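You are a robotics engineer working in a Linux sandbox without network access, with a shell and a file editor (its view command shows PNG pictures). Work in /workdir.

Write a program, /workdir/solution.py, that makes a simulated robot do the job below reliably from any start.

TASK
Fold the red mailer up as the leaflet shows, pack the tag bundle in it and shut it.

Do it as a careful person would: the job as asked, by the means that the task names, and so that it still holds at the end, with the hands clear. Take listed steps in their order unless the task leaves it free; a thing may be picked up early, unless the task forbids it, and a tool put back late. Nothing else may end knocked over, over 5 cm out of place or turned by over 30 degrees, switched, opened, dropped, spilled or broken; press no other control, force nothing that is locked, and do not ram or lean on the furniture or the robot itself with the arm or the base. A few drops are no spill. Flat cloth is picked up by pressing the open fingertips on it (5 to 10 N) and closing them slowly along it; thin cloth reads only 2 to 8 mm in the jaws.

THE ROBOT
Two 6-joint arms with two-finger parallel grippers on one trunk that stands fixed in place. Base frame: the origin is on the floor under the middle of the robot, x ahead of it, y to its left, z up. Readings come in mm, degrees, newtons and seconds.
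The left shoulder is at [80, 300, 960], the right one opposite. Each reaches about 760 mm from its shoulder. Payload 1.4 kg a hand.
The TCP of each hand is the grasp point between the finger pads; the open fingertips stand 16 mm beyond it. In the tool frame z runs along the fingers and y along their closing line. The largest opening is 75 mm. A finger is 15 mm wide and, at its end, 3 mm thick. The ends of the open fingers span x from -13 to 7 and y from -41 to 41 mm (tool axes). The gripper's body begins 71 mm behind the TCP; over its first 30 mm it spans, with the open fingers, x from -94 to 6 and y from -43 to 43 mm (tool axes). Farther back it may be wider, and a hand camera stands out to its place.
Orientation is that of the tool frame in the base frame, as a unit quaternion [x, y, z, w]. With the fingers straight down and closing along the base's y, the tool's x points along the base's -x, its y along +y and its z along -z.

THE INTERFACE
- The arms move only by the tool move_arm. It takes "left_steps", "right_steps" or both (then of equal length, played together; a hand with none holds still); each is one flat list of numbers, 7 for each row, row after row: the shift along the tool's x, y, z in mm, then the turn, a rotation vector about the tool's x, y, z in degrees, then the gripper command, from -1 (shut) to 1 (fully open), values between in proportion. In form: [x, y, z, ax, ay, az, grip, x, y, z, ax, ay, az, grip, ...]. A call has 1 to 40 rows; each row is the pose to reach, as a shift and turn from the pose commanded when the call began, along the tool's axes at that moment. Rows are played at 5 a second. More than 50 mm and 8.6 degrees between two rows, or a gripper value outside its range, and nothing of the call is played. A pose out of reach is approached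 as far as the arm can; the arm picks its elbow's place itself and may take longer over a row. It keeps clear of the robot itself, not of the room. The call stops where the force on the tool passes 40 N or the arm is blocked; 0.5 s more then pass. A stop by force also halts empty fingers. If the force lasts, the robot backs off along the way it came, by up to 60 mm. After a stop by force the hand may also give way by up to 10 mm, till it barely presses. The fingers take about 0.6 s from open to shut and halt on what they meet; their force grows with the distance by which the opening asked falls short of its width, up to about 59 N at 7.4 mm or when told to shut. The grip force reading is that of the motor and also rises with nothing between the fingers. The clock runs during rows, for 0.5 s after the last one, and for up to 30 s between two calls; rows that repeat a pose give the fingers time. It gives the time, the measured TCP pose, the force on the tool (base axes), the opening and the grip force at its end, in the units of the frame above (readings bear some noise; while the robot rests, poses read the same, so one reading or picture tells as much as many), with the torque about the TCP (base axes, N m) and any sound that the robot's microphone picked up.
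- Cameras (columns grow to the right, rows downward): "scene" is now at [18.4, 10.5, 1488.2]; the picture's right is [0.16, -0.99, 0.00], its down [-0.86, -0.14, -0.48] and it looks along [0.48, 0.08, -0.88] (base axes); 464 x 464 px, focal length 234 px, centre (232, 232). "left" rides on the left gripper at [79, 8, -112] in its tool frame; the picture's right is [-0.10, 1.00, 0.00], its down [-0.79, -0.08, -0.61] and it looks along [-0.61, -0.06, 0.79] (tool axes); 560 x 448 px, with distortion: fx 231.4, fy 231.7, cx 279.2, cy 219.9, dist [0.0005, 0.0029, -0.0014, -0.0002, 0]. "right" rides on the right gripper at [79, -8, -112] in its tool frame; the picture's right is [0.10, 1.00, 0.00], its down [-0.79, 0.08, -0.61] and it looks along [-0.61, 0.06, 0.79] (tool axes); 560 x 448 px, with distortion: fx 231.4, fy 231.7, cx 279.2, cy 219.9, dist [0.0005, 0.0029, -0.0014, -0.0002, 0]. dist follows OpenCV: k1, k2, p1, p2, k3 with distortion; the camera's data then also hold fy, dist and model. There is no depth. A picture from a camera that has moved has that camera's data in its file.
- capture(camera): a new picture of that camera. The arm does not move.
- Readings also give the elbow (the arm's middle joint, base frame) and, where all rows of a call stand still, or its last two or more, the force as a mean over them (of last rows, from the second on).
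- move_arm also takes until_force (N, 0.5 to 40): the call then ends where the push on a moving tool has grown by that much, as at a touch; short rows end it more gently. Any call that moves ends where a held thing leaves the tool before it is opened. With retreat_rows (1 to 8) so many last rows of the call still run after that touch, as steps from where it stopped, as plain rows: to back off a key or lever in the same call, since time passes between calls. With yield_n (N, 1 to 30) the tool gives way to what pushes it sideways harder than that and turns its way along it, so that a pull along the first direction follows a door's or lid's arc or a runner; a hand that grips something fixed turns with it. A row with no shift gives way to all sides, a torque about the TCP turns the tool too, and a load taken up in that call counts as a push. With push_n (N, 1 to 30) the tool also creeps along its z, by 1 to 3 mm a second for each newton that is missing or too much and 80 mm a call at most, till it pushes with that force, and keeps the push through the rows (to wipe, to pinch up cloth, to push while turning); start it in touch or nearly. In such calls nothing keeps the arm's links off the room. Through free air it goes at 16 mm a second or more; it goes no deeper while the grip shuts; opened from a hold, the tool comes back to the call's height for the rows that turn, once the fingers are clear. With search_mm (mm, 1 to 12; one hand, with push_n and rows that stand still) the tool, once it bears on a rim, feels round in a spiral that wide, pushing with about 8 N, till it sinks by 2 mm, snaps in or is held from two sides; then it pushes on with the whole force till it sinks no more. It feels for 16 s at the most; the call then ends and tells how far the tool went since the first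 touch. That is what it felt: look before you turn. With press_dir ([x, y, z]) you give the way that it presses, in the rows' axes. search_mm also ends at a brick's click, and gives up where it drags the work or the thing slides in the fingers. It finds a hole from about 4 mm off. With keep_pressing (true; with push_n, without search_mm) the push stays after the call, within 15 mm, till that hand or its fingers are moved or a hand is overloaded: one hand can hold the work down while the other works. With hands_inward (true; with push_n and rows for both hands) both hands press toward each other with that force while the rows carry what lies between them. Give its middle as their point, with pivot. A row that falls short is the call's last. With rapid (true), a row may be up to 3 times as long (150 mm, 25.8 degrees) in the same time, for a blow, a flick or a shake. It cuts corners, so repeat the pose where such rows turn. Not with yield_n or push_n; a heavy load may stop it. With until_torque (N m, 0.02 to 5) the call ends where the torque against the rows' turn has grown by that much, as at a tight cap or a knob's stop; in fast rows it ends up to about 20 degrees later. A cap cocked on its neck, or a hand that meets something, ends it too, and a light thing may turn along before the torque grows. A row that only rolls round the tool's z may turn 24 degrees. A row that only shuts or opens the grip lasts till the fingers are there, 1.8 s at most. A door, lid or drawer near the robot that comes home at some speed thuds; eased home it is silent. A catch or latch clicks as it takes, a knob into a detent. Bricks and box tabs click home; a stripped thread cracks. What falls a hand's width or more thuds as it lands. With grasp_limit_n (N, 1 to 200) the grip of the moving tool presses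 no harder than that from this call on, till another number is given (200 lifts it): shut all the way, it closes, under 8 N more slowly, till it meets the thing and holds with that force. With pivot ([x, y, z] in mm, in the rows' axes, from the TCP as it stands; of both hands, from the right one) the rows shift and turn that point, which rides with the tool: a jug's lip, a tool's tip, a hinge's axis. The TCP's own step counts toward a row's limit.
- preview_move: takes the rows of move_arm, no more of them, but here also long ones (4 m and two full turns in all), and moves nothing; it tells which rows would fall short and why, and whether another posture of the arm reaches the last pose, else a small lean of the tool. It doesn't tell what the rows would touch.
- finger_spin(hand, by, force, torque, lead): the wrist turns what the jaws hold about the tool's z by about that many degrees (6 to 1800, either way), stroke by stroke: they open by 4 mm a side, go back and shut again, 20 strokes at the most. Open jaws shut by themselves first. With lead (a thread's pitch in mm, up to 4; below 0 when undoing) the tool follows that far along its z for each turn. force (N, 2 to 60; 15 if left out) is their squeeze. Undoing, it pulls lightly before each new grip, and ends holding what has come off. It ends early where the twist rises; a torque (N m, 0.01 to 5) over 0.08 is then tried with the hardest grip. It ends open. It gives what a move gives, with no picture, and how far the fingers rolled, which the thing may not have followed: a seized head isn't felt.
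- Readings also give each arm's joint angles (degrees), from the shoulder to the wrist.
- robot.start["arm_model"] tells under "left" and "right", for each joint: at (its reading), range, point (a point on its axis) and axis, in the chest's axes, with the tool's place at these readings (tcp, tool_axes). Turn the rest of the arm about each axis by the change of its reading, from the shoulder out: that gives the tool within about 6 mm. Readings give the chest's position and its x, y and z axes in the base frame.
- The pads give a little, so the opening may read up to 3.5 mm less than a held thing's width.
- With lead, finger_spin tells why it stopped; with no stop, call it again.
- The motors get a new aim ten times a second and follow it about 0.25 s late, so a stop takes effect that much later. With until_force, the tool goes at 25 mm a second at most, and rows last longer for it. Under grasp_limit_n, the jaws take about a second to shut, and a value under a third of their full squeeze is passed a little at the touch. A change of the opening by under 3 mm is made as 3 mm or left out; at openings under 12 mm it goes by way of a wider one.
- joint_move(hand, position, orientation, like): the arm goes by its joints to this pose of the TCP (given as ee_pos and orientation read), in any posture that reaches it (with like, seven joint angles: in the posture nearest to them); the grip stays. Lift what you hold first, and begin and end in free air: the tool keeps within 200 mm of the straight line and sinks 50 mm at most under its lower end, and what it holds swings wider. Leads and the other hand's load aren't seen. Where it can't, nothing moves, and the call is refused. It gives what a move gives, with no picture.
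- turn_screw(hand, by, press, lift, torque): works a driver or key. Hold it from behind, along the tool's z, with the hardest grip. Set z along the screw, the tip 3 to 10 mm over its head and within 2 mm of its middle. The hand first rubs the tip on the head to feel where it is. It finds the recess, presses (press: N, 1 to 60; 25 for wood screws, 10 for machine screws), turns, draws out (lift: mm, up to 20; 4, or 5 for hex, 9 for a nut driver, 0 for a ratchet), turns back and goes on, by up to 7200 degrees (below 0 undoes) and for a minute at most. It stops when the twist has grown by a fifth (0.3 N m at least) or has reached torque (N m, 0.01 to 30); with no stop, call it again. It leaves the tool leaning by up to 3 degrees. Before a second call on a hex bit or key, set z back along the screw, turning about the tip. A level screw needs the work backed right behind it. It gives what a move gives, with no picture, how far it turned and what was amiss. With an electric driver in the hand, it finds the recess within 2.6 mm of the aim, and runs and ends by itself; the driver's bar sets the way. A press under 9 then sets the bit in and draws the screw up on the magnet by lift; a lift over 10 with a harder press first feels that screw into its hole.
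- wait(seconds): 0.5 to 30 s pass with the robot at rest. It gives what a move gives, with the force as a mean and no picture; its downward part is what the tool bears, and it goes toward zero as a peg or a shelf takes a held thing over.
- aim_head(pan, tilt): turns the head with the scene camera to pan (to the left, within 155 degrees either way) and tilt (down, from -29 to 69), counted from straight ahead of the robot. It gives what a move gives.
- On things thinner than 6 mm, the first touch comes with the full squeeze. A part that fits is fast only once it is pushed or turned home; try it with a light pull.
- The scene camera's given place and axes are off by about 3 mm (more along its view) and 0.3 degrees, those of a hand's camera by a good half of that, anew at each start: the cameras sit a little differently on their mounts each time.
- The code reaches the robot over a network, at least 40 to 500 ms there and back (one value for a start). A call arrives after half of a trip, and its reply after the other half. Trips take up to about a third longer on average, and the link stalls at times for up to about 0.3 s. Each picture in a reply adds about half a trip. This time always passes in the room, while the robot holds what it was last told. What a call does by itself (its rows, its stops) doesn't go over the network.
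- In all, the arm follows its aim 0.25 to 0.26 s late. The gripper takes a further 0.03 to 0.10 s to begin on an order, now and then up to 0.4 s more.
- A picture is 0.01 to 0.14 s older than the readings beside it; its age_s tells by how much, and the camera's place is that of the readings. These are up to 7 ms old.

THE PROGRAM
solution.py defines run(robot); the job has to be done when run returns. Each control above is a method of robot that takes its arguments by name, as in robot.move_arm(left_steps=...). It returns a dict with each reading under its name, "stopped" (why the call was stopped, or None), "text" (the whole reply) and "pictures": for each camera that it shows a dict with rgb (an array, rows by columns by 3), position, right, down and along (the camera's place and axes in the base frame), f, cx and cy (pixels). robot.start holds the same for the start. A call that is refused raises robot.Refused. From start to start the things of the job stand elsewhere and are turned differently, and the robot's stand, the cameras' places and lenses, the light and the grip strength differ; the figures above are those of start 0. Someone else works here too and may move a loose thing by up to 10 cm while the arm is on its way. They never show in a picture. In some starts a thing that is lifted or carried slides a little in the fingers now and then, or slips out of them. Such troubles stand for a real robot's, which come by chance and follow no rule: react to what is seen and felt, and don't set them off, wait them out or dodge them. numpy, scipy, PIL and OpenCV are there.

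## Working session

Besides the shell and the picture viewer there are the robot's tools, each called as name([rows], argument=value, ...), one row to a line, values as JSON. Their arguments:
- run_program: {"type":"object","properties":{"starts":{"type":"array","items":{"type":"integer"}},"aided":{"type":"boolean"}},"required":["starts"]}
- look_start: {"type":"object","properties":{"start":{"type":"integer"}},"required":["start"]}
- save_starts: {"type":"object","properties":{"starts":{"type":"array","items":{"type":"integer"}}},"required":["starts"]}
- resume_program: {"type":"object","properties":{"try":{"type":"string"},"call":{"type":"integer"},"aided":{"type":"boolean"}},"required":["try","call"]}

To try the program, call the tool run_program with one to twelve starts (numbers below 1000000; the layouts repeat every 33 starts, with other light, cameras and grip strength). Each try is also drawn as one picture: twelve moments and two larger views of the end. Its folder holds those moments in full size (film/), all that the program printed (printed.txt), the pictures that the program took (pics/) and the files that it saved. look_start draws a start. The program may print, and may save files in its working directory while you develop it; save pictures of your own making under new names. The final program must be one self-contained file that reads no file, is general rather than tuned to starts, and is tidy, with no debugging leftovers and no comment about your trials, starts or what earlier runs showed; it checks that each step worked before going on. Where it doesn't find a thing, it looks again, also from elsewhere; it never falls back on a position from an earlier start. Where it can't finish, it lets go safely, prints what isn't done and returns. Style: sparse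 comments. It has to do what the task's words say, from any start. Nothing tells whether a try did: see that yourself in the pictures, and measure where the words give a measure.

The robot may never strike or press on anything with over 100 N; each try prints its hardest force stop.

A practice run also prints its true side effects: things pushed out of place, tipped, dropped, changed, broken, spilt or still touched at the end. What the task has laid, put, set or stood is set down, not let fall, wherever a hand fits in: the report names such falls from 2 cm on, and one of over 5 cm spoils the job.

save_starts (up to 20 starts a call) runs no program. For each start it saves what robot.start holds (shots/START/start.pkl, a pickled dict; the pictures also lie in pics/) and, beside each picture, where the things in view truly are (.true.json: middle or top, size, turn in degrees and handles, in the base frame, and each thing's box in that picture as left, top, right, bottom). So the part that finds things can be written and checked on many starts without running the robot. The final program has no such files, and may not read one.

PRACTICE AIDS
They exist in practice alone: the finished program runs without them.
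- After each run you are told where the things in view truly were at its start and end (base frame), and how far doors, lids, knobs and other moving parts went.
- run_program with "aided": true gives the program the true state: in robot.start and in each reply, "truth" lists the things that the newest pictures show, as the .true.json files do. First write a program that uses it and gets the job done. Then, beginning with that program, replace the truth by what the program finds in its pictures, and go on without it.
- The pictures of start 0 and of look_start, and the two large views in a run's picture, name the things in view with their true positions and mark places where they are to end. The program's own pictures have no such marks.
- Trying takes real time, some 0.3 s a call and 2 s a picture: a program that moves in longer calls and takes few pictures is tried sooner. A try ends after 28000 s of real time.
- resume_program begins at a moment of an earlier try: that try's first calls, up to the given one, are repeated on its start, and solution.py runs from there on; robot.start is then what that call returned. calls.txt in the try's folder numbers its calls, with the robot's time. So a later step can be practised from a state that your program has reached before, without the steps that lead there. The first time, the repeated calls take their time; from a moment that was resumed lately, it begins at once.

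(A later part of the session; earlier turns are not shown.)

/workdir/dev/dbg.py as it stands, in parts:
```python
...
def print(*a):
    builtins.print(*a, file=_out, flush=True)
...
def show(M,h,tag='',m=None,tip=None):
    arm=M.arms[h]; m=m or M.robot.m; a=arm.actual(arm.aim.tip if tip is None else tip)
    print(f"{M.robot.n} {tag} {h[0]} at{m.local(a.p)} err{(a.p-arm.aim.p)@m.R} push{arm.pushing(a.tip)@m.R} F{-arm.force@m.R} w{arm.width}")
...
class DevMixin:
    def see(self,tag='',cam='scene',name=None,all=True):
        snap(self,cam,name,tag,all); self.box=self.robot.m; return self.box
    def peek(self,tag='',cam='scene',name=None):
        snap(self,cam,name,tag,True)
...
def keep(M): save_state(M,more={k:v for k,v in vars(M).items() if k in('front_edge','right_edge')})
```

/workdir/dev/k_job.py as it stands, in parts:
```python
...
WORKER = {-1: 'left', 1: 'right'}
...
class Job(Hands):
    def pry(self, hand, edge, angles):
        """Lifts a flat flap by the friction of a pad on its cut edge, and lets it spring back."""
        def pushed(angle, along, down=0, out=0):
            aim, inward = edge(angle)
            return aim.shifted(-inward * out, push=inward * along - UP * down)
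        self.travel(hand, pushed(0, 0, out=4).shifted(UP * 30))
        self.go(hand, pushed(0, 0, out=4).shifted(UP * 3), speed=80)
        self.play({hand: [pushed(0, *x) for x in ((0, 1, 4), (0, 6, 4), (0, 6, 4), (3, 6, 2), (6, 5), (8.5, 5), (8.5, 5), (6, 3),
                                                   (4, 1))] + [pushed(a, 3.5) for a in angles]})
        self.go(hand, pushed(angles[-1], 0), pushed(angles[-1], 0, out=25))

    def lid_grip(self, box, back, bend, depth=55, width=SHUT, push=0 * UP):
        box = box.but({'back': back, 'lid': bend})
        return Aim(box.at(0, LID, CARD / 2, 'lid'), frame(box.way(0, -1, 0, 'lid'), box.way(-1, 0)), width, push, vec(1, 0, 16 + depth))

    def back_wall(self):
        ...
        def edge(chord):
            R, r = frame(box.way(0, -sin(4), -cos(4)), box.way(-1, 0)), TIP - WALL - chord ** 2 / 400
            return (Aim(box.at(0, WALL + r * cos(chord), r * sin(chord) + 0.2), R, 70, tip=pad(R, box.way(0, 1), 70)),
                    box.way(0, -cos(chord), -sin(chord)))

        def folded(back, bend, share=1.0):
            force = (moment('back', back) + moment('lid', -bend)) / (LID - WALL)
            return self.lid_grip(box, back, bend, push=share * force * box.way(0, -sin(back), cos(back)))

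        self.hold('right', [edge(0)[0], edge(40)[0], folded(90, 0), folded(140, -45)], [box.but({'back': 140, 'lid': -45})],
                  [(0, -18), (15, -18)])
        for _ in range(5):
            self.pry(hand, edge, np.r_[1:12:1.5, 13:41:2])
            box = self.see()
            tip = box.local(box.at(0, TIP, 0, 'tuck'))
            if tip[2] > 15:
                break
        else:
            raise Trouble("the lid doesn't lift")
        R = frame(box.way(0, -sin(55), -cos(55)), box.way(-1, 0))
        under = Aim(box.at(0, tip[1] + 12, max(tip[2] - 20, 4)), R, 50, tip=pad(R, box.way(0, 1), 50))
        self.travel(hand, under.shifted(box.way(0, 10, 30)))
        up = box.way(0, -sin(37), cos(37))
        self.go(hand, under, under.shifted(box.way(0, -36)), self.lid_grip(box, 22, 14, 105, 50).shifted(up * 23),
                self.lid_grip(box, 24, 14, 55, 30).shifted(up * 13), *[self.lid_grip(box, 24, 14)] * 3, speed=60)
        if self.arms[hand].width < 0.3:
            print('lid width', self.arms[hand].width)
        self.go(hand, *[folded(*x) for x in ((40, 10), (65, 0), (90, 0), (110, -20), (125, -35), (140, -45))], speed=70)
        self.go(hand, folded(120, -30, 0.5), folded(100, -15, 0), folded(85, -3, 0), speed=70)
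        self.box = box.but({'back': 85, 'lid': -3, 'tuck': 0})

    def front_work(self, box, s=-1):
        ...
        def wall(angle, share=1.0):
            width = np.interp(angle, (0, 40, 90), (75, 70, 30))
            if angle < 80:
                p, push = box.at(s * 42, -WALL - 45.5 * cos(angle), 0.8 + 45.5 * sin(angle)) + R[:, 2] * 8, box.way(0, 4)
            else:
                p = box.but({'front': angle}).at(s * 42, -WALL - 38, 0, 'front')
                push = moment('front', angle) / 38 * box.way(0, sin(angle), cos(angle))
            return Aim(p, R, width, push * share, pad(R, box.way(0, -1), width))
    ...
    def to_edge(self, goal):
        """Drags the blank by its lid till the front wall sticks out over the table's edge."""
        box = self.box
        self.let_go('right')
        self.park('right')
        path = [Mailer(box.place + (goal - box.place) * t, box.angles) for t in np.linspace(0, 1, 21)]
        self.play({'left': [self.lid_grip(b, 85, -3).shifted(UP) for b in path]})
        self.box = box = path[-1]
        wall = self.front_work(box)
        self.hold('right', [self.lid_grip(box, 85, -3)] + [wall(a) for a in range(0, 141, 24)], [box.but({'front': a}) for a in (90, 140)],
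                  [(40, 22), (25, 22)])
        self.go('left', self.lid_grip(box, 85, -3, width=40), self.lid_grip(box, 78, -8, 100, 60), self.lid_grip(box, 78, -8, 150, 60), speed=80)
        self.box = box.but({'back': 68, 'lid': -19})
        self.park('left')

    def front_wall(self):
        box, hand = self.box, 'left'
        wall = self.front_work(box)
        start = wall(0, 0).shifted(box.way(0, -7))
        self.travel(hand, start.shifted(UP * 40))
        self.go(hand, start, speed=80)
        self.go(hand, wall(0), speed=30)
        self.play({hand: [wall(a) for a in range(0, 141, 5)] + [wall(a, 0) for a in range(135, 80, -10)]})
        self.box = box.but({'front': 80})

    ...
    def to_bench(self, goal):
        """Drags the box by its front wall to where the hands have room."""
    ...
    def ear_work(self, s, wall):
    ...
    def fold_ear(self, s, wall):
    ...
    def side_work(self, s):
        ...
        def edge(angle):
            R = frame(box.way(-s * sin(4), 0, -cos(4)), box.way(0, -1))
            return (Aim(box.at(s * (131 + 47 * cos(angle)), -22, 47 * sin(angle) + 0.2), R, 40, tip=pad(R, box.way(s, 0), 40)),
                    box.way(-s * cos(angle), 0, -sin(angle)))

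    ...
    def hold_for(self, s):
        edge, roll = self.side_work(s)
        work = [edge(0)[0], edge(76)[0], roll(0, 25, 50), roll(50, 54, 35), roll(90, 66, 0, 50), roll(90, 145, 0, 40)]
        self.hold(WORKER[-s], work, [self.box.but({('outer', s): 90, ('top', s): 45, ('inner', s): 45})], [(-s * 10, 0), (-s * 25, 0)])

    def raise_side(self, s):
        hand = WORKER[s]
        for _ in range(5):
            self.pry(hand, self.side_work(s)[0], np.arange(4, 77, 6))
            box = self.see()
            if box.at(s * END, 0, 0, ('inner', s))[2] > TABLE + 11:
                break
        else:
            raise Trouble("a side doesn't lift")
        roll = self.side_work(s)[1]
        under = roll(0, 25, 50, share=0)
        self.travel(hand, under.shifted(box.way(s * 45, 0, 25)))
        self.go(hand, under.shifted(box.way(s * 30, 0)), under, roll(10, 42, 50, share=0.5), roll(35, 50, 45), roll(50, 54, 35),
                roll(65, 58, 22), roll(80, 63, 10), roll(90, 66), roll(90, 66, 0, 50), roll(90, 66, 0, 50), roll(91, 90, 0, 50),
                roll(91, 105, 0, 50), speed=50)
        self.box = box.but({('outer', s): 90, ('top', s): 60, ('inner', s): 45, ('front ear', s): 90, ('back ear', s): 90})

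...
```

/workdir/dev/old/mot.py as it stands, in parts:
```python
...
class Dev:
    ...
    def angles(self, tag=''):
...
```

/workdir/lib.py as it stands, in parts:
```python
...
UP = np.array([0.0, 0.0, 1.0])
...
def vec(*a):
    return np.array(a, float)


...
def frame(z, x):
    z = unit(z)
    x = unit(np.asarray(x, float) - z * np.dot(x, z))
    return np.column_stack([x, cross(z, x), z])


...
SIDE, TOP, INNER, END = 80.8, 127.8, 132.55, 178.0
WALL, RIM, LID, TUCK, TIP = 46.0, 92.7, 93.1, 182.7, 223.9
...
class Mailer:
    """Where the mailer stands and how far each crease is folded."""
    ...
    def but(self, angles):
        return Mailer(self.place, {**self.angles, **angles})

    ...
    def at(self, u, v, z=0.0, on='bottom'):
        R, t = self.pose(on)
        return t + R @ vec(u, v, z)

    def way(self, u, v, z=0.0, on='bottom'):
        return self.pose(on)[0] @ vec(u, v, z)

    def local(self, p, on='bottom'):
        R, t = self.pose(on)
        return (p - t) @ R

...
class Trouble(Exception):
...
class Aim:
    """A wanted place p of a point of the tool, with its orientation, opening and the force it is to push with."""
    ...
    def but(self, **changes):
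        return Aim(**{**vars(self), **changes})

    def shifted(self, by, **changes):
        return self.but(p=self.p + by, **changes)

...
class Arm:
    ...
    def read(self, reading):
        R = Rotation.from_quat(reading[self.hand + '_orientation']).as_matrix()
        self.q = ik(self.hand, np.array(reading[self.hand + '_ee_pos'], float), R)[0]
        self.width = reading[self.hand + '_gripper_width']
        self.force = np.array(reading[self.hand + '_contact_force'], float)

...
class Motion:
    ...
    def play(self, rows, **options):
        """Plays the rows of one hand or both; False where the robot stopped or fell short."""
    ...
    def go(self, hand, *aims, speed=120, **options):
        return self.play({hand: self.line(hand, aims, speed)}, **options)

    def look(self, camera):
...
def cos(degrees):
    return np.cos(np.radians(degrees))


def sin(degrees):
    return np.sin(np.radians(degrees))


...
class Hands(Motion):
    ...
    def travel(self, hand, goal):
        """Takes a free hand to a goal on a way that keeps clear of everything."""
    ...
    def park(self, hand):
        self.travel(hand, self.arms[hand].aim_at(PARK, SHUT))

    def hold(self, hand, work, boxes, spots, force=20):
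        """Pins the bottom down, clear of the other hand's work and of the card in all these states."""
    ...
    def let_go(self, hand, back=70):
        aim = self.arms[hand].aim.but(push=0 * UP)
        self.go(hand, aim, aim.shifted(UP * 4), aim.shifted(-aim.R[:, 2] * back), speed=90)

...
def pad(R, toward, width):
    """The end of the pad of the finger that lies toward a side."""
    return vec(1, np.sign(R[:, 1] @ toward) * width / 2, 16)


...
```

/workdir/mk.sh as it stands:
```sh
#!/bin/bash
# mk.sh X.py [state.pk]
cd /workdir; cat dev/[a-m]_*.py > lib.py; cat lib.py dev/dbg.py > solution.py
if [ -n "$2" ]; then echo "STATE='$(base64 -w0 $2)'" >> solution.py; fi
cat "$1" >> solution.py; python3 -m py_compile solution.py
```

```bash
cd /workdir && ./o | paste - - | sed 's/  */ /g' | cut -c1-210
```

```text
runs/037_start11	 start [375.7 116.9 -5.3] 
STATE 4	7 (0, 1, 4) l at[ -1.3 226.9 1.6] err[-1.1 -1.1 1.4] push[-0.2 0.1 -4.8] F[ 2.7 0.3 -1.2] w70.2
 tip [ 0.2 223.8 0.1] {'back': -0.0, 'lid': 0.0, 'tuck': 0.1} [375.6 116.9 -5.4]	9 (0, 6, 4) l at[ 0.1 226.7 1. ] err[ 0.2 -1.3 0.8] push[-0.1 0.5 -8.5] F[-0.7 0.4 -4.7] w70.2
 tip [ 0.2 223.8 0.1] {'back': -0.0, 'lid': 0.0, 'tuck': 0.1} [375.6 116.9 -5.4]	11 (0, 6, 4) l at[ -0.1 226.6 0.9] err[ 0.1 -1.4 0.7] push[-0.1 0.5 -8.3] F[-0.6 0.6 -4.7] w70.2
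 tip [ 0.2 223.8 0.1] {'back': -0.0, 'lid': 0.0, 'tuck': 0.1} [375.6 116.9 -5.4]	13 (3, 6, 2) l at[ 0.5 225.7 0.7] err[ 0.6 -0.2 0.5] push[ 0.2 -3. -7. ] F[-3.9 -2.2 -7.6] w70.6
 tip [ 0.1 223.9 0.1] {'back': -0.0, 'lid': 0.0, 'tuck': 0.1} [375.6 116.9 -5.4]	15 (6, 5) l at[ 0.4 224.8 0.8] err[0.5 0.9 0.6] push[ 0.4 -6.5 -5.6] F[ 1.3 -6.3 -5.9] w70.6
 tip [ 0.1 223.9 0.1] {'back': -0.0, 'lid': 0.0, 'tuck': 0.1} [375.6 116.9 -5.4]	17 (8.5, 5) l at[ 0.4 224.4 1.3] err[0.5 0.5 1.1] push[-0.1 -9. -7.5] F[-3.6 -6.9 -4.2] w70.9
 tip [ 0.1 223.9 0.1] {'back': 0.0, 'lid': 0.0, 'tuck': 0.1} [375.6 116.9 -5.4]	19 (8.5, 5) l at[ 0.2 224.4 1.3] err[0.4 0.5 1.1] push[-0.1 -9. -7.5] F[-3.8 -6.4 -4.9] w70.9
 tip [ 0.1 223.9 0.1] {'back': 0.0, 'lid': 0.0, 'tuck': 0.1} [375.6 116.9 -5.4]	21 (6, 3) l at[ 0.3 223.7 0.7] err[ 0.5 -0.2 0.5] push[-0.1 -6.2 -4.2] F[-0.6 -3.6 -5.2] w70.6
 tip [ 0.1 223.9 0.1] {'back': 0.0, 'lid': 0.0, 'tuck': 0.1} [375.6 116.9 -5.4]	23 (4, 1) l at[ 0.3 223. 0.5] err[ 0.4 -0.9 0.3] push[-0.1 -3.8 -1.9] F[ 2.9 -2.4 -2.7] w70.6
 tip [ 0.1 223.9 0.1] {'back': 0.0, 'lid': 0.0, 'tuck': 0.1} [375.6 116.9 -5.4]	25 1 l at[ 0.6 223. 1.1] err[ 0.8 -0.9 -2.2] push[ 0.2 -4. 4.5] F[ 0.4 -3.1 1.8] w70.6
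 tip [ 0.1 223.9 0.4] {'back': 0.1, 'lid': 0.0, 'tuck': 0.1} [375.6 116.9 -5.4]	27 2 l at[ 0.1 223.1 4.8] err[ 0.3 -0.7 -1.6] push[ 0.1 -3.9 3.1] F[-0.4 -0.9 2.1] w70.6
 tip [ 0.2 223.8 3.6] {'back': 0.7, 'lid': 0.6, 'tuck': 0.1} [375.6 116.9 -5.4]	29 4 l at[ 0.1 223.4 10.5] err[ 0.4 -0.2 -2.1] push[-0. -4. 4.1] F[-1.1 -2.2 2.5] w70.6
 tip [ 0.3 223.5 9.5] {'back': 1.8, 'lid': 1.7, 'tuck': 0.1} [375.5 116.8 -5.4]	31 7 l at[ -0.1 222.3 18.5] err[ 0.2 -0.3 -3.3] push[ 0.1 -4.1 6.4] F[-2.2 -3. 2.4] w70.6
 tip [ 0.3 222.9 17.7] {'back': 3.4, 'lid': 3.1, 'tuck': 0.1} [375.6 116.8 -5.4]	33 11 l at[ 0. 220.1 30.9] err[ 0.3 -0.3 -3.2] push[ 0.3 -4.3 6. ] F[-0.8 -3.7 3.3] w70.6
 tip [ 0.2 221.2 30.6] {'back': 5.4, 'lid': 5.8, 'tuck': 1.1} [375.6 116.9 -5.4]	35 16 l at[ 0.3 217.7 44.8] err[ 0.3 1.2 -4.2] push[ 0.3 -4.6 7.9] F[ 0. -2.6 2. ] w70.6
 tip [ 0. 218.1 43.9] {'back': 7.8, 'lid': 8.2, 'tuck': 2.1} [375.5 116.9 -5.4]	37 22 l at[ 0.1 211.1 63. ] err[ 0.2 1.2 -3.4] push[ 0.1 -4.3 5.6] F[-1.5 -4.4 1.4] w70.6
 tip [ 0.1 212.1 61.9] {'back': 10.7, 'lid': 12.0, 'tuck': 3.9} [375.6 116.8 -5.4]	39 30 l at[ 0.4 191.9 84.2] err[ 0.5 -6.4 -3.8] push[ 0.5 -1.4 5.1] F[-3.4 -0.5 1.1] w70.2
 tip [ 0.1 223.8 1.8] {'back': -0.0, 'lid': 0.7, 'tuck': 0.3} [375.6 116.8 -5.4]	41 40 l at[ 0.9 172.8 107.8] err[ 1. -6.6 -4.2] push[ 0.7 -0.7 5.7] F[ 0.7 -0.4 2.1] w70.2
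 tip [ 0.1 223.8 1.8] {'back': -0.0, 'lid': 0.7, 'tuck': 0.3} [375.6 116.8 -5.4]	43 rest l at[ 0.2 197. 126.6] err[ 0.3 -1.5 -1.4] push[0.2 0.2 2.6] F[-0.5 0.2 2.3] w70.2
 tip [ 0.2 223.8 1.8] {'back': -0.0, 'lid': 0.7, 'tuck': 0.3} [375.6 116.8 -5.4]	47 (0, 2, 6) l at[ -0.7 228.1 1.4] err[-0.6 -1.9 1.2] push[ 0. 0.8 -4.9] F[-3.1 1. -0.9] w70.2
 tip [ 0.1 223.8 1.8] {'back': -0.0, 'lid': 0.7, 'tuck': 0.3} [375.6 116.8 -5.4]	49 (0, 2, 6) l at[ -0.9 228.2 1.3] err[-0.8 -1.8 1.1] push[ 0. 0.7 -4.7] F[-2.8 0.9 -0.8] w70.2
 tip [ 0.1 223.8 1.8] {'back': -0.0, 'lid': 0.7, 'tuck': 0.3} [375.6 116.8 -5.4]	51 (2, 2) l at[ -0.2 222.9 0.8] err[-0. -1.1 0.6] push[ 0.4 -1.5 -3.1] F[-1.1 -1.9 -1.3] w70.6
 tip [ 0.2 223.8 1.8] {'back': -0.0, 'lid': 0.7, 'tuck': 0.3} [375.6 116.9 -5.4]	53 (3.5, 1.5) l at[ -0.4 222.8 1. ] err[-0.3 -1.2 0.8] push[ 0.2 -3.3 -3.3] F[ 0.6 -2.9 -1.5] w70.6
 tip [ 0.2 223.8 1.8] {'back': -0.0, 'lid': 0.7, 'tuck': 0.3} [375.6 116.9 -5.4]	55 1 l at[ -0.5 223.3 2.7] err[-0.3 -0.6 -0.6] push[ 0.3 -3.6 1.4] F[-1.7 -2.3 2.5] w70.6
 tip [ 0.2 223.8 3.4] {'back': 0.5, 'lid': 0.7, 'tuck': 0.3} [375.6 116.9 -5.4]	57 2 l at[ -0.6 222.9 5.4] err[-0.4 -0.9 -1. ] push[ 0.3 -3.7 2. ] F[ 0.6 -3. 2.8] w70.6
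 tip [ 0.2 223.8 5.9] {'back': 1.1, 'lid': 1.0, 'tuck': 0.3} [375.6 116.9 -5.4]	59 4 l at[ -0.7 223. 10.8] err[-0.3 -0.6 -1.8] push[ 0.5 -3.8 4. ] F[-0.6 -2. 2.8] w70.6
 tip [ 0.4 223.4 11.3] {'back': 2.1, 'lid': 2.0, 'tuck': 0.3} [375.5 116.7 -5.4]	61 7 l at[ -0.8 221.5 21. ] err[-0.6 -1.1 -0.9] push[ 0.3 -3.4 1.5] F[ 0.1 -2. 1.8] w70.6
 tip [ 0.2 222.5 21.4] {'back': 3.9, 'lid': 4.0, 'tuck': 0.3} [375.6 116.8 -5.4]	63 11 l at[ -0.9 219.8 33.1] err[-0.5 -0.8 -1. ] push[ 0.1 -3.4 1.3] F[-0.4 -2.8 1.2] w70.6
 tip [ 0.3 220.4 33.7] {'back': 6.1, 'lid': 6.2, 'tuck': 1.2} [375.6 116.7 -5.4]	65 16 l at[ -0.7 216.4 47.8] err[-0.8 -0.1 -1.2] push[ 0.2 -3.4 1.8] F[-0.3 -2.1 2.7] w70.6
 tip [ -0.1 217. 48. ] {'back': 9.1, 'lid': 8.3, 'tuck': 2.1} [375.6 116.8 -5.3]	67 22 l at[ -0.3 210. 65.5] err[-0.3 -0. -0.9] push[ 0.7 -3.4 1.5] F[-0.9 -3.8 1.6] w70.6
 tip [ -0. 210.5 65.6] {'back': 11.8, 'lid': 12.3, 'tuck': 3.8} [375.6 116.8 -5.3]	69 30 l at[ -0.2 199.3 85.7] err[-0.3 1.1 -2.3] push[ 0.2 -3.5 3. ] F[ 0.6 -2.8 1.9] w70.6
 tip [ -0. 199.8 86.2] {'back': 15.6, 'lid': 17.0, 'tuck': 5.0} [375.6 116.8 -5.3]	71 40 l at[ 0.1 179.6 108.5] err[ 0.1 0.2 -3.5] push[ 0.6 -3.4 4.8] F[ 0.5 -1.8 1.3] w70.6
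 tip [ 0. 180.3 109.1] {'back': 15.5, 'lid': 30.2, 'tuck': 5.4} [375.6 116.8 -5.3]	73 rest l at[ 1.1 199.2 127.2] err[ 1.3 0.6 -0.9] push[ 0.2 -0.1 2.4] F[-5.2 1.2 -0.2] w70.2
 tip [ 0.3 222.7 16.4] {'back': 0.0, 'lid': 7.0, 'tuck': 0.6} [375.6 116.7 -5.4]	
```

```bash
cd /workdir
python3 - <<'E'
p='/workdir/dev/k_job.py'; s=open(p).read()
s=s.replace("""((0, 1, 4), (0, 6, 4), (0, 6, 4), (3, 6, 2), (6, 5), (8.5, 5), (8.5, 5), (6, 3),
                                                   (4, 1))] + [pushed(a, 3.5) for a in angles]})
        self.go(hand, pushed(angles[-1], 0), pushed(angles[-1], 0, out=25))""","""((0, 1, 4), (0, 5, 4), (0, 5, 4), (3, 5, 2), (6, 4), (6, 4), (5, 2.5), (4, 1))]
                   + [pushed(a, 3.5) for a in angles] + [pushed(angles[-1], along) for along in (2.5, 1.5, 0.7, 0)]})
        self.go(hand, pushed(angles[-1], 0, out=20), speed=50)""")
s=s.replace("np.r_[1:12:1.5, 13:41:2]","np.r_[1:14:1.5, 12]").replace("edge(40)[0], folded","edge(14)[0], folded")
s=s.replace("""Aim(box.at(s * (131 + 47 * cos(angle)), -22, 47 * sin(angle) + 0.2)""","""Aim(box.at(s * (SIDE + r * cos(angle)), -22, r * sin(angle) + 0.2)""")
s=s.replace("""            R = frame(box.way(-s * sin(4), 0, -cos(4)), box.way(0, -1))
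""","""            R, r = frame(box.way(-s * sin(4), 0, -cos(4)), box.way(0, -1)), END - SIDE - angle ** 2 / 200
""")
s=s.replace("np.arange(4, 77, 6)","np.r_[2:19:2, 16]").replace("edge(76)[0], roll","edge(18)[0], roll")
s=s.replace("folded(85, -3, 0), speed=70)","folded(82, 0, 0), speed=70)").replace("{'back': 85, 'lid': -3, 'tuck': 0}","{'back': 82, 'lid': 0, 'tuck': 0}")
a=s.index("        box = self.box\n        self.let_go('right')\n        self.park('right')\n        path"); b=s.index("    def front_wall")
s=s[:a]+"""        box = self.box
        self.go('left', self.lid_grip(box, 82, 0).shifted(UP * 4))
        self.let_go('right')
        self.park('right')
        path = [Mailer(box.place + (goal - box.place) * t, box.angles) for t in np.linspace(0, 1, 21)]
        self.play({'left': [self.lid_grip(b, 82, 0).shifted(UP * 4) for b in path]})
        self.peek('carried')
        self.box = box = path[-1]
        self.hold('right', [self.lid_grip(box, 82, 0)], [box], [(104, 0), (150, 0)], 12)
        self.peek('held')
        self.go('left', self.lid_grip(box, 82, 0, width=40), self.lid_grip(box, 78, -5, 100, 60), self.lid_grip(box, 78, -5, 150, 60), speed=80)
        self.box = box.but({'back': 72, 'lid': -12})
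        self.let_go('right')
        self.park('left')
        self.park('right')

"""+s[b:]
s=s.replace("""        wall = self.front_work(box)
        start =""","""        wall = self.front_work(box)
        self.hold('right', [wall(a) for a in range(0, 141, 20)], [box.but({'front': a}) for a in (90, 140)], [(40, 22), (25, 22)])
        start =""")
open(p,'w').write(s)
E
cat > dev/x1.py <<'E'
def main(M,S):
    M.front_edge=270; M.see('start')
    M.back_wall(); M.peek('back'); M.to_edge(vec(340,100,-90)); M.see('edge'); keep(M); M.front_wall(); M.peek('front'); M.to_bench(vec(410,100,-90)); M.see('bench'); keep(M)
    for s in (-1,1):
        box=M.box; work=[M.ear_work(s,w)(a) for w in ('front','back') for a in (-25,60,110,160)]
        M.hold(WORKER[-s],work,[box],[(-s*10,0),(-s*25,0)])
        for w in ('front','back'):
            M.fold_ear(s,w); M.see(w)
        M.let_go(WORKER[-s]); M.park(WORKER[-s]); M.park(WORKER[s])
    M.see(); keep(M)
E
./mk.sh dev/x1.py runs/026_start11/state34.pk
```

```text
(no output)
```

resume_program(try="026_start11", call=62, aided=true)

```text
start 11: the program ran to its end; ended at 173 s after 29 calls; force stops 0; side effects: tag mailer is still touched; picture: runs/038_start11/film.png
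truly, at the start (base frame, mm): red mailer middle [410.0, -9.0, 741.0], turned -77.0 degrees; tag bundle middle [531.0, -178.0, 751.0], turned 91.0 degrees; red mailer inside top [414.0, -8.0, 742.0], turned -77.0 degrees; red mailer left front ear middle [323.0, 72.0, 741.0], turned to -0.0 degrees (shut 90.0, open 0.0); red mailer left wall top middle [382.0, 118.0, 741.0], turned to -0.0 degrees (shut 90.0, open 0.0); red mailer left outer wall middle [388.0, 93.0, 741.0], turned to -0.0 degrees (shut 90.0, open 0.0); red mailer left inner wall middle [376.0, 143.0, 741.0], turned to 0.0 degrees (shut 90.0, open 0.0); red mailer front wall middle [343.0, -24.0, 741.0], turned to 0.0 degrees (shut 90.0, open 0.0); red mailer left back ear middle [455.0, 101.0, 741.0], turned to 0.0 degrees (shut 90.0, open 0.0); red mailer back wall middle [478.0, 6.0, 741.0], turned to -0.0 degrees (shut 90.0, open 0.0); red mailer left lid wing middle [527.0, 109.0, 741.0], turned to 0.0 degrees (shut 90.0, open 0.0); red mailer right front ear middle [365.0, -119.0, 741.0], turned to -0.0 degrees (shut 90.0, open 0.0); red mailer lid middle [545.0, 21.0, 741.0], turned to -0.0 degrees (shut 90.0, open 0.0); red mailer right outer wall middle [433.0, -111.0, 741.0], turned to -0.0 degrees (shut 90.0, open 0.0); red mailer right back ear middle [498.0, -90.0, 741.0], turned to 0.0 degrees (shut 90.0, open 0.0); red mailer right wall top middle [439.0, -136.0, 741.0], turned to -0.0 degrees (shut 90.0, open 0.0)
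truly, at the end (base frame, mm): red mailer middle [376.0, 117.0, 741.0], turned -5.0 degrees; tag bundle middle [533.0, -178.0, 751.0], turned 90.0 degrees; red mailer inside top [376.0, 121.0, 742.0], turned -5.0 degrees; red mailer front wall middle [369.0, 48.0, 741.0], turned to 0.1 degrees (shut 90.0, open 0.0); red mailer tuck flap middle [395.0, 319.0, 742.0], turned to 1.3 degrees (shut 90.0, open 0.0); red mailer lid middle [389.0, 254.0, 741.0], turned to -0.2 degrees (shut 90.0, open 0.0); red mailer right front ear middle [467.0, 40.0, 741.0], turned to 0.0 degrees (shut 90.0, open 0.0); red mailer right outer wall middle [480.0, 107.0, 741.0], turned to 0.0 degrees (shut 90.0, open 0.0); red mailer back wall middle [382.0, 186.0, 741.0], turned to 0.3 degrees (shut 90.0, open 0.0); red mailer left front ear middle [272.0, 59.0, 741.0], turned to 0.0 degrees (shut 90.0, open 0.0); red mailer right lid wing middle [478.0, 247.0, 741.0], turned to 0.1 degrees (shut 90.0, open 0.0); red mailer left outer wall middle [272.0, 127.0, 741.0], turned to 0.0 degrees (shut 90.0, open 0.0); red mailer left lid wing middle [300.0, 264.0, 741.0], turned to 0.2 degrees (shut 90.0, open 0.0); red mailer right back ear middle [479.0, 175.0, 741.0], turned to 0.1 degrees (shut 90.0, open 0.0); red mailer right inner wall middle [530.0, 102.0, 741.0], turned to 0.0 degrees (shut 90.0, open 0.0); red mailer left wall top middle [246.0, 129.0, 741.0], turned to -0.0 degrees (shut 90.0, open 0.0)
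truly, parts that move: red mailer left front ear turns from 90 (shut) to 0 (open) degrees: -0 at the start, -0 to -0 on the way, 0 at the end; red mailer left wall top turns from 90 (shut) to 0 (open) degrees: -0 at the start, -0 to -0 on the way, -0 at the end; red mailer left outer wall turns from 90 (shut) to 0 (open) degrees: -0 at the start, -0 to 0.1 on the way, 0 at the end; red mailer left inner wall turns from 90 (shut) to 0 (open) degrees: 0 at the start, 0 to 0 on the way, -0 at the end; red mailer front wall turns from 90 (shut) to 0 (open) degrees: 0 at the start, 0 to 0.1 on the way, 0.1 at the end; red mailer left back ear turns from 90 (shut) to 0 (open) degrees: 0 at the start, 0 to 0.1 on the way, 0.1 at the end; red mailer back wall turns from 90 (shut) to 0 (open) degrees: -0 at the start, -0 to 6.4 on the way, 0.3 at the end; red mailer left lid wing turns from 90 (shut) to 0 (open) degrees: 0 at the start, 0 to 0.2 on the way, 0.2 at the end
```

```bash
cd /workdir && ./o
```

```text
runs/038_start11
     start [375.7 116.9  -5.3]  
      [375.5 117.   -5.4]  tuck=1
      [375.5 117.   -5.4]  tuck=1
      [375.5 117.   -5.4]  tuck=1
      [375.5 117.   -5.4]  tuck=1
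      [375.5 116.9  -5.4]  tuck=1
Traceback (most recent call last):
  File "solution.py", line 1051, in run
    main(M,S)
    ~~~~^^^^^
  File "solution.py", line 1058, in main
    M.back_wall(); M.peek('back'); M.to_edge(vec(340,100,-90)); M.see('edge'); keep(M); M.front_wall(); M.peek('front'); M.to_bench(vec(410,100,-90)); M.see('bench'); keep(M)
    ~~~~~~~~~~~^^
  File "solution.py", line 782, in back_wall
    raise Trouble("the lid doesn't lift")
<run_path>.Trouble: the lid doesn't lift

[ 47.7 205.5 159.5 127.4 125.6 237.8  30.   28.6 141.9]
```

```bash
cd /workdir
cat > dev/x1.py <<'E'
def main(M,S):
    M.front_edge=270; box=M.see('start'); hand='left'
    def edge(a):
        R, r = frame(box.way(0, -sin(4), -cos(4)), box.way(-1, 0)), TIP - TUCK
        return (Aim(box.at(0, TUCK + r * cos(a), r * sin(a) + 0.2), R, 50, tip=pad(R, box.way(0, 1), 50)), box.way(0, -cos(a), -sin(a)))
    def pushed(angle, along, down=0, out=0):
        aim, inward = edge(angle)
        return aim.shifted(-inward * out, push=inward * along - UP * down)
    def tell(tag):
        show(M,hand,tag); M.look('scene'); b=S.m; print('       tip',box.local(b.at(0,TIP,0,'tuck')),{k:S.ang[k] for k in('back','lid','tuck')},b.place)
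    for it in range(2):
        M.travel(hand, pushed(0, 0, out=4).shifted(UP * 30)); M.go(hand, pushed(0, 0, out=4).shifted(UP * 3), speed=80)
        M.play({hand:[pushed(0,*x) for x in ((0, 1, 4), (0, 5, 4), (0, 5, 4), (3, 5, 2), (6, 4), (6, 4), (5, 2.5), (5, 1))]}); tell('edge')
        for a in (10,20,30,40,50,60,70): M.play({hand:[pushed(a-5,5),pushed(a,5)]}); tell(a)
        M.go(hand, pushed(70, 0), pushed(60, 0, out=20)); tell('rest')
E
./mk.sh dev/x1.py runs/037_start11/state4.pk
```

```text
(no output)
```

resume_program(try="037_start11", call=66, aided=true)

```text
start 11: the program ran to its end; ended at 159 s after 41 calls; force stops 0; side effects: tag mailer is still touched; picture: runs/039_start11/film.png
truly, at the start (base frame, mm): red mailer middle [410.0, -9.0, 741.0], turned -77.0 degrees; tag bundle middle [531.0, -178.0, 751.0], turned 91.0 degrees; red mailer inside top [414.0, -8.0, 742.0], turned -77.0 degrees; red mailer left front ear middle [323.0, 72.0, 741.0], turned to -0.0 degrees (shut 90.0, open 0.0); red mailer left wall top middle [382.0, 118.0, 741.0], turned to -0.0 degrees (shut 90.0, open 0.0); red mailer left outer wall middle [388.0, 93.0, 741.0], turned to -0.0 degrees (shut 90.0, open 0.0); red mailer left inner wall middle [376.0, 143.0, 741.0], turned to 0.0 degrees (shut 90.0, open 0.0); red mailer front wall middle [343.0, -24.0, 741.0], turned to 0.0 degrees (shut 90.0, open 0.0); red mailer left back ear middle [455.0, 101.0, 741.0], turned to 0.0 degrees (shut 90.0, open 0.0); red mailer back wall middle [478.0, 6.0, 741.0], turned to -0.0 degrees (shut 90.0, open 0.0); red mailer left lid wing middle [527.0, 109.0, 741.0], turned to 0.0 degrees (shut 90.0, open 0.0); red mailer right front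 ear middle [365.0, -119.0, 741.0], turned to -0.0 degrees (shut 90.0, open 0.0); red mailer lid middle [545.0, 21.0, 741.0], turned to -0.0 degrees (shut 90.0, open 0.0); red mailer right outer wall middle [433.0, -111.0, 741.0], turned to -0.0 degrees (shut 90.0, open 0.0); red mailer right back ear middle [498.0, -90.0, 741.0], turned to 0.0 degrees (shut 90.0, open 0.0); red mailer right wall top middle [439.0, -136.0, 741.0], turned to -0.0 degrees (shut 90.0, open 0.0)
truly, at the end (base frame, mm): red mailer middle [376.0, 117.0, 741.0], turned -5.0 degrees; red mailer inside top [376.0, 121.0, 742.0], turned -5.0 degrees; red mailer front wall middle [369.0, 48.0, 741.0], turned to 0.0 degrees (shut 90.0, open 0.0); red mailer tuck flap middle [395.0, 319.0, 743.0], turned to 0.7 degrees (shut 90.0, open 0.0); red mailer lid middle [389.0, 254.0, 742.0], turned to 0.5 degrees (shut 90.0, open 0.0); red mailer back wall middle [382.0, 186.0, 741.0], turned to 0.2 degrees (shut 90.0, open 0.0); red mailer left front ear middle [272.0, 58.0, 741.0], turned to 0.0 degrees (shut 90.0, open 0.0); red mailer right front ear middle [467.0, 40.0, 741.0], turned to 0.0 degrees (shut 90.0, open 0.0); red mailer left outer wall middle [272.0, 127.0, 741.0], turned to 0.1 degrees (shut 90.0, open 0.0); red mailer right outer wall middle [480.0, 107.0, 741.0], turned to 0.0 degrees (shut 90.0, open 0.0); red mailer right lid wing middle [478.0, 247.0, 742.0], turned to 0.1 degrees (shut 90.0, open 0.0); red mailer left lid wing middle [300.0, 264.0, 742.0], turned to 0.1 degrees (shut 90.0, open 0.0); red mailer left wall top middle [246.0, 129.0, 741.0], turned to -0.0 degrees (shut 90.0, open 0.0); red mailer right wall top middle [505.0, 105.0, 741.0], turned to 0.3 degrees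 (shut 90.0, open 0.0); red mailer left back ear middle [285.0, 193.0, 741.0], turned to 0.1 degrees (shut 90.0, open 0.0); red mailer right back ear middle [479.0, 175.0, 741.0], turned to 0.1 degrees (shut 90.0, open 0.0)
truly, parts that move: red mailer left front ear turns from 90 (shut) to 0 (open) degrees: -0 at the start, -0 to -0 on the way, 0 at the end; red mailer left wall top turns from 90 (shut) to 0 (open) degrees: -0 at the start, -0 to -0 on the way, -0 at the end; red mailer left outer wall turns from 90 (shut) to 0 (open) degrees: -0 at the start, -0 to 0.1 on the way, 0.1 at the end; red mailer left inner wall turns from 90 (shut) to 0 (open) degrees: 0 at the start, 0 to 0 on the way, -0 at the end; red mailer front wall turns from 90 (shut) to 0 (open) degrees: 0 at the start, 0 to 0 on the way, 0 at the end; red mailer left back ear turns from 90 (shut) to 0 (open) degrees: 0 at the start, 0 to 0.1 on the way, 0.1 at the end; red mailer back wall turns from 90 (shut) to 0 (open) degrees: -0 at the start, -0 to 3.9 on the way, 0.2 at the end; red mailer left lid wing turns from 90 (shut) to 0 (open) degrees: 0 at the start, 0 to 0.2 on the way, 0.1 at the end
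```

```bash
cd /workdir && ./o | paste - - | sed 's/  */ /g' | cut -c1-210
```

```text
runs/039_start11	 start [375.6 116.8 -5.4] 
4 edge l at[ -1. 223.9 1.3] err[-0.9 0. 1.1] push[ 0.5 -5.3 -2.8] F[ 4.2 -2.7 -0.6] w50.0	 tip [ 0.1 223.9 0.1] {'back': 0.0, 'lid': 0.0, 'tuck': 0.1} [375.6 116.9 -5.4]
6 10 l at[ -1.1 223.5 6.2] err[-1. 0.3 -1.2] push[ 0.6 -5.5 2.2] F[-3.4 -4.1 1.8] w50.0	 tip [ 0.1 223.9 4.7] {'back': 0.9, 'lid': 0.8, 'tuck': 0.1} [375.6 116.9 -5.4]
8 20 l at[ -1. 223.6 11.8] err[-0.7 2.1 -2.5] push[ 1.3 -5.7 5.3] F[-1.2 -3.8 2.6] w50.0	 tip [ 0.3 223.5 10.8] {'back': 1.9, 'lid': 2.1, 'tuck': 0.1} [375.5 116.7 -5.4]
10 30 l at[ -1.2 222.7 17.8] err[-1. 4.2 -3. ] push[ 1. -6.5 5.3] F[ 0. -5.3 1.9] w50.0	 tip [ 0.2 223.1 16.9] {'back': 2.7, 'lid': 3.7, 'tuck': 0.1} [375.6 116.8 -5.4]
12 40 l at[ -0.8 222. 25.2] err[-0.6 7.7 -1.5] push[ 0.6 -7.2 1.4] F[-3.6 -5.7 0.7] w50.4	 tip [ 0.1 222.2 24. ] {'back': 3.4, 'lid': 5.6, 'tuck': 1.0} [375.6 116.8 -5.4]
14 50 l at[ -0.9 221.3 28.3] err[-0.8 12. -3.5] push[ 1.6 -8.3 6.9] F[ 0.5 -7.1 0.7] w50.4	 tip [ 0.2 221.6 27.6] {'back': 3.5, 'lid': 6.8, 'tuck': 1.9} [375.6 116.8 -5.4]
16 60 l at[ -1. 220.7 34.4] err[-0.8 17.3 -1.5] push[ 1.4 -9.6 3.2] F[ 0.2 -8. 0.5] w50.4	 tip [ 0.2 220.3 33.1] {'back': 3.5, 'lid': 8.7, 'tuck': 3.6} [375.6 116.7 -5.4]
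18 70 l at[ -0.9 219.5 39. ] err[-0.7 22.6 0. ] push[ 1.3 -10.3 0.9] F[-0.9 -9.5 -0.6] w50.4	 tip [ 0.2 219.1 37.5] {'back': 3.5, 'lid': 10.0, 'tuck': 5.9} [375.6 116.7 -5.4]
20 rest l at[ -1.3 215.7 50.4] err[-1.1 2.3 -2.8] push[ 0.3 -1.3 5.7] F[-3.5 -0.4 1.5] w49.7	 tip [ 0.1 223.8 2.1] {'back': 0.3, 'lid': 0.3, 'tuck': 0.7} [375.6 116.7 -5.4]
24 edge l at[ 0.8 223.8 0.4] err[ 1. -0.3 0.2] push[-0.1 -5.4 -1.5] F[ 1. -3.3 -3.2] w50.0	 tip [ 0.1 223.8 1.8] {'back': 0.2, 'lid': 0.3, 'tuck': 0.7} [375.6 116.7 -5.4]
26 10 l at[ 1.3 223.7 4.4] err[ 1.5 0.3 -2.9] push[ 0.5 -5.7 5.9] F[-0.3 -4.3 3.6] w50.0	 tip [ 0.1 223.7 5.9] {'back': 1.0, 'lid': 1.0, 'tuck': 0.7} [375.6 116.7 -5.4]
28 20 l at[ 0.7 222.9 10.8] err[ 0.9 1.4 -3.5] push[ 0.7 -5.5 6.6] F[-0.2 -3.9 1.6] w50.0	 tip [ 0.2 223.4 11.9] {'back': 1.9, 'lid': 2.4, 'tuck': 0.7} [375.6 116.7 -5.4]
30 30 l at[ 0.9 222.6 17.7] err[ 1.1 4.1 -3.1] push[ 0.4 -6.3 4.8] F[-0.4 -5.6 2. ] w50.0	 tip [ 0.2 222.8 18.6] {'back': 2.9, 'lid': 4.0, 'tuck': 0.7} [375.6 116.7 -5.4]
32 40 l at[ 1.1 222.1 23.2] err[ 1.3 7.7 -3.5] push[ 0.9 -7.1 6.4] F[ 0.3 -6.5 0.8] w50.4	 tip [ 0.1 222. 24.4] {'back': 3.5, 'lid': 5.7, 'tuck': 0.9} [375.6 116.7 -5.4]
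34 50 l at[ 1. 221.2 29.8] err[ 1.2 11.9 -2. ] push[ 0.5 -8.2 2.6] F[-1.8 -7.6 1.4] w50.4	 tip [ 0.2 221. 30.1] {'back': 3.9, 'lid': 7.3, 'tuck': 2.1} [375.6 116.7 -5.4]
36 60 l at[ 1.2 220.1 34.7] err[ 1.4 16.7 -1.2] push[ 0.5 -9.1 1.6] F[-2.2 -7.6 0.8] w50.4	 tip [ 0.2 219.8 35.3] {'back': 3.9, 'lid': 9.2, 'tuck': 3.5} [375.6 116.7 -5.4]
38 70 l at[ 1.5 219.5 38.1] err[ 1.7 22.7 -0.8] push[ 0.8 -10.2 2.5] F[ -0.5 -10.3 -0.8] w50.4	 tip [ 0.2 219. 38.6] {'back': 3.9, 'lid': 10.2, 'tuck': 5.0} [375.6 116.8 -5.4]
40 rest l at[ -0.7 216.1 52.6] err[-0.6 2.7 -0.6] push[-0.1 -1. 1.3] F[-1.1 -0. 2.5] w49.7	 tip [ 0.1 223.8 2.3] {'back': 0.2, 'lid': 0.5, 'tuck': 0.7} [375.6 116.7 -5.4]
```

```bash
cd /workdir && python3 - <<'E'
p='/workdir/dev/k_job.py'; s=open(p).read()
a=s.index("    def pry("); b=s.index("    def lid_grip")
s=s[:a]+'''    def pry(self, hand, edge, angles, force):
        """Lifts a flat flap by the friction of a pad on its cut edge."""
        def pushed(angle, along, down=0, out=0):
            aim, inward = edge(angle)
            return aim.shifted(-inward * out, push=inward * along - UP * down)
        self.travel(hand, pushed(0, 0, out=4).shifted(UP * 30))
        self.go(hand, pushed(0, 0, out=4).shifted(UP * 3), speed=80)
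        touch = (0, 1, 4), (0, 5, 4), (0, 5, 4), (3, 5, 2), (6, 4), (6, 4), (force + 1, 2.5), (force, 1)
        self.play({hand: [pushed(0, *x) for x in touch] + [pushed(a, force) for a in angles]})
        return pushed(angles[-1], 0), pushed(angles[-1] * 0.8, 0, out=22)

'''+s[b:]
a=s.index("        for _ in range(5):\n            self.pry(hand, edge, np.r_[1:14"); b=s.index("        self.go(hand, *[folded(*x)")
s=s[:a]+'''        # a first lift leaves the edge just off the table, where the pad gets below it
        self.go(hand, *self.pry(hand, edge, np.arange(1, 20, 2), 7), speed=60)
        self.peek('first')
        for _ in range(4):
            self.pry(hand, edge, np.arange(1, 41, 2), 5)
            self.peek('40')
            behind = [edge(0)[0].but(p=box.at(0, v, z), push=box.way(0, -push)) for v, z, push in ((160, 116, 3), (120, 114, 1.5), (76, 102, 1.5))]
            self.go(hand, *behind, speed=70)
            if self.see().angles['back'] > 30:
                break
        else:
            raise Trouble("the lid doesn't lift")
        self.go(hand, *[self.lid_grip(box, 66, 20)] * 3, speed=60)
        self.peek('pinched')
'''+s[b:]
s=s.replace("((40, 10), (65, 0), (90, 0),","((90, 0),").replace("edge(14)[0], folded","edge(40)[0], folded")
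s=s.replace("""Aim(box.at(s * (SIDE + r * cos(angle)), -22, r * sin(angle) + 0.2)""","""Aim(box.at(s * (131 + 47 * cos(angle)), -22, 47 * sin(angle) + 0.2)""")
s=s.replace("""            R, r = frame(box.way(-s * sin(4), 0, -cos(4)), box.way(0, -1)), END - SIDE - angle ** 2 / 200
""","""            R = frame(box.way(-s * sin(4), 0, -cos(4)), box.way(0, -1))
""")
s=s.replace("self.pry(hand, self.side_work(s)[0], np.r_[2:19:2, 16])","self.go(hand, *self.pry(hand, self.side_work(s)[0], np.arange(4, 77, 6), 4), speed=60)").replace("edge(18)[0], roll","edge(76)[0], roll")
open(p,'w').write(s)
E
cat > dev/x1.py <<'E'
def main(M,S):
    M.front_edge=270; M.see('start')
    M.back_wall(); M.peek('back'); M.to_edge(vec(340,100,-90)); M.see('edge'); keep(M); M.front_wall(); M.peek('front'); M.to_bench(vec(410,100,-90)); M.see('bench'); keep(M)
    for s in (-1,1):
        box=M.box; work=[M.ear_work(s,w)(a) for w in ('front','back') for a in (-25,60,110,160)]
        M.hold(WORKER[-s],work,[box],[(-s*10,0),(-s*25,0)])
        for w in ('front','back'):
            M.fold_ear(s,w); M.see(w)
        M.let_go(WORKER[-s]); M.park(WORKER[-s]); M.park(WORKER[s])
    M.see(); keep(M)
E
./mk.sh dev/x1.py runs/026_start11/state34.pk
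```

```text
(no output)
```

resume_program(try="026_start11", call=62, aided=true)

```text
start 11: the program ran to its end; ended at 186 s after 33 calls; force stops 0; side effects: tag mailer is still touched; tag mailer flap is still touched; picture: runs/040_start11/film.png
truly, at the start (base frame, mm): red mailer middle [410.0, -9.0, 741.0], turned -77.0 degrees; tag bundle middle [531.0, -178.0, 751.0], turned 91.0 degrees; red mailer inside top [414.0, -8.0, 742.0], turned -77.0 degrees; red mailer left front ear middle [323.0, 72.0, 741.0], turned to -0.0 degrees (shut 90.0, open 0.0); red mailer left wall top middle [382.0, 118.0, 741.0], turned to -0.0 degrees (shut 90.0, open 0.0); red mailer left outer wall middle [388.0, 93.0, 741.0], turned to -0.0 degrees (shut 90.0, open 0.0); red mailer left inner wall middle [376.0, 143.0, 741.0], turned to 0.0 degrees (shut 90.0, open 0.0); red mailer front wall middle [343.0, -24.0, 741.0], turned to 0.0 degrees (shut 90.0, open 0.0); red mailer left back ear middle [455.0, 101.0, 741.0], turned to 0.0 degrees (shut 90.0, open 0.0); red mailer back wall middle [478.0, 6.0, 741.0], turned to -0.0 degrees (shut 90.0, open 0.0); red mailer left lid wing middle [527.0, 109.0, 741.0], turned to 0.0 degrees (shut 90.0, open 0.0); red mailer right front ear middle [365.0, -119.0, 741.0], turned to -0.0 degrees (shut 90.0, open 0.0); red mailer lid middle [545.0, 21.0, 741.0], turned to -0.0 degrees (shut 90.0, open 0.0); red mailer right outer wall middle [433.0, -111.0, 741.0], turned to -0.0 degrees (shut 90.0, open 0.0); red mailer right back ear middle [498.0, -90.0, 741.0], turned to 0.0 degrees (shut 90.0, open 0.0); red mailer right wall top middle [439.0, -136.0, 741.0], turned to -0.0 degrees (shut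 90.0, open 0.0)
truly, at the end (base frame, mm): red mailer middle [376.0, 117.0, 741.0], turned -5.0 degrees; tag bundle middle [533.0, -178.0, 751.0], turned 90.0 degrees; red mailer inside top [376.0, 121.0, 742.0], turned -5.0 degrees; red mailer tuck flap middle [383.0, 191.0, 855.0], turned to 2.0 degrees (shut 90.0, open 0.0); red mailer front wall middle [369.0, 48.0, 741.0], turned to 0.0 degrees (shut 90.0, open 0.0); red mailer lid middle [384.0, 202.0, 791.0], turned to 92.5 degrees (shut 90.0, open 0.0); red mailer right front ear middle [467.0, 40.0, 741.0], turned to 0.0 degrees (shut 90.0, open 0.0); red mailer right outer wall middle [480.0, 107.0, 741.0], turned to 0.0 degrees (shut 90.0, open 0.0); red mailer back wall middle [382.0, 186.0, 744.0], turned to 6.5 degrees (shut 90.0, open 0.0); red mailer left lid wing middle [295.0, 210.0, 792.0], turned to 0.1 degrees (shut 90.0, open 0.0); red mailer left front ear middle [272.0, 59.0, 741.0], turned to 0.0 degrees (shut 90.0, open 0.0); red mailer right lid wing middle [473.0, 194.0, 792.0], turned to 0.1 degrees (shut 90.0, open 0.0); red mailer left outer wall middle [272.0, 127.0, 741.0], turned to 0.0 degrees (shut 90.0, open 0.0); red mailer right back ear middle [479.0, 175.0, 744.0], turned to 0.1 degrees (shut 90.0, open 0.0); red mailer right inner wall middle [530.0, 103.0, 741.0], turned to 0.0 degrees (shut 90.0, open 0.0); red mailer left wall top middle [246.0, 129.0, 741.0], turned to -0.0 degrees (shut 90.0, open 0.0)
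truly, parts that move: red mailer left front ear turns from 90 (shut) to 0 (open) degrees: -0 at the start, -0 to -0 on the way, 0 at the end; red mailer left wall top turns from 90 (shut) to 0 (open) degrees: -0 at the start, -0 to -0 on the way, -0 at the end; red mailer left outer wall turns from 90 (shut) to 0 (open) degrees: -0 at the start, -0 to 0.1 on the way, 0 at the end; red mailer left inner wall turns from 90 (shut) to 0 (open) degrees: 0 at the start, 0 to 0 on the way, -0 at the end; red mailer front wall turns from 90 (shut) to 0 (open) degrees: 0 at the start, 0 to 0 on the way, 0 at the end; red mailer left back ear turns from 90 (shut) to 0 (open) degrees: 0 at the start, 0 to 0.1 on the way, 0.1 at the end; red mailer back wall turns from 90 (shut) to 0 (open) degrees: -0 at the start, -0 to 11.9 on the way, 6.5 at the end; red mailer left lid wing turns from 90 (shut) to 0 (open) degrees: 0 at the start, 0 to 0.2 on the way, 0.1 at the end
```

```bash
cd /workdir && ./o
```

```text
runs/040_start11
     start [375.7 116.9  -5.3]  
     first [375.5 117.   -5.4]  
     40 [375.5 116.9  -5.4]  back=12 lid=34 tuck=6
      [375.5 116.9  -5.4]  back=9 lid=92 tuck=2
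     40 [375.5 116.9  -5.4]  back=4 lid=48
      [375.5 116.8  -5.4]  back=7 lid=94 tuck=2
     40 [375.5 116.8  -5.4]  back=4 lid=48
      [375.5 116.9  -5.4]  back=6 lid=93 tuck=2
     40 [375.5 116.9  -5.4]  back=4 lid=48
      [375.5 116.9  -5.4]  back=6 lid=92 tuck=2
Traceback (most recent call last):
  File "solution.py", line 1049, in run
    main(M,S)
    ~~~~^^^^^
  File "solution.py", line 1056, in main
    M.back_wall(); M.peek('back'); M.to_edge(vec(340,100,-90)); M.see('edge'); keep(M); M.front_wall(); M.peek('front'); M.to_bench(vec(410,100,-90)); M.see('bench'); keep(M)
    ~~~~~~~~~~~^^
  File "solution.py", line 786, in back_wall
    raise Trouble("the lid doesn't lift")
<run_path>.Trouble: the lid doesn't lift

[ 36.6  97.5  60.1  59.5 125.4 237.7  30.    6.2 132.6]
```

```bash
cd /workdir && python3 - <<'E'
p='/workdir/dev/k_job.py'; s=open(p).read()
s=s.replace("""[pushed(a, force) for a in angles]})""","""[pushed(a, force(a)) for a in angles]})""").replace("(force + 1, 2.5), (force, 1)","(force(0) + 1, 2.5), (force(0), 1)")
s=s.replace("np.arange(1, 20, 2), 7)","np.arange(1, 20, 2), lambda a: 7)").replace("np.arange(4, 77, 6), 4)","np.arange(4, 77, 6), lambda a: 4)")
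a=s.index("            self.pry(hand, edge, np.arange(1, 41, 2), 5)"); b=s.index("        self.go(hand, *[folded(*x)")
s=s[:a]+'''            self.pry(hand, edge, np.r_[1:30:2, 31:65:3], lambda a: np.interp(a, (15, 40, 55), (4, 2, 1)))
            self.peek('64')
            self.go(hand, edge(0)[0].but(p=box.at(0, 84, 98), push=box.way(0, -1.5)), speed=70)
            if self.see().angles['back'] > 20:
                break
        else:
            raise Trouble("the lid doesn't lift")
        # held lightly, the lid slides in the fingers till it stands straight over the wall
        self.go(hand, *[self.lid_grip(box, 55, 30, 59)] * 6, speed=60, grasp_limit_n=4)
        self.peek('pinched')
        self.go(hand, self.lid_grip(box, 75, 12), self.lid_grip(box, 90, 0), speed=50)
        self.peek('straight')
        self.go(hand, *[self.lid_grip(box, 90, 0)] * 3, grasp_limit_n=40)
'''+s[b:]
s=s.replace("back, bend, depth=55,","back, bend, depth=70,").replace("((90, 0), (110, -20)","((110, -20)").replace("TIP - WALL - chord ** 2 / 400","TIP - WALL - min(chord, 45) ** 2 / 400")
open(p,'w').write(s)
E
./mk.sh dev/x1.py runs/026_start11/state34.pk
```

```text
(no output)
```

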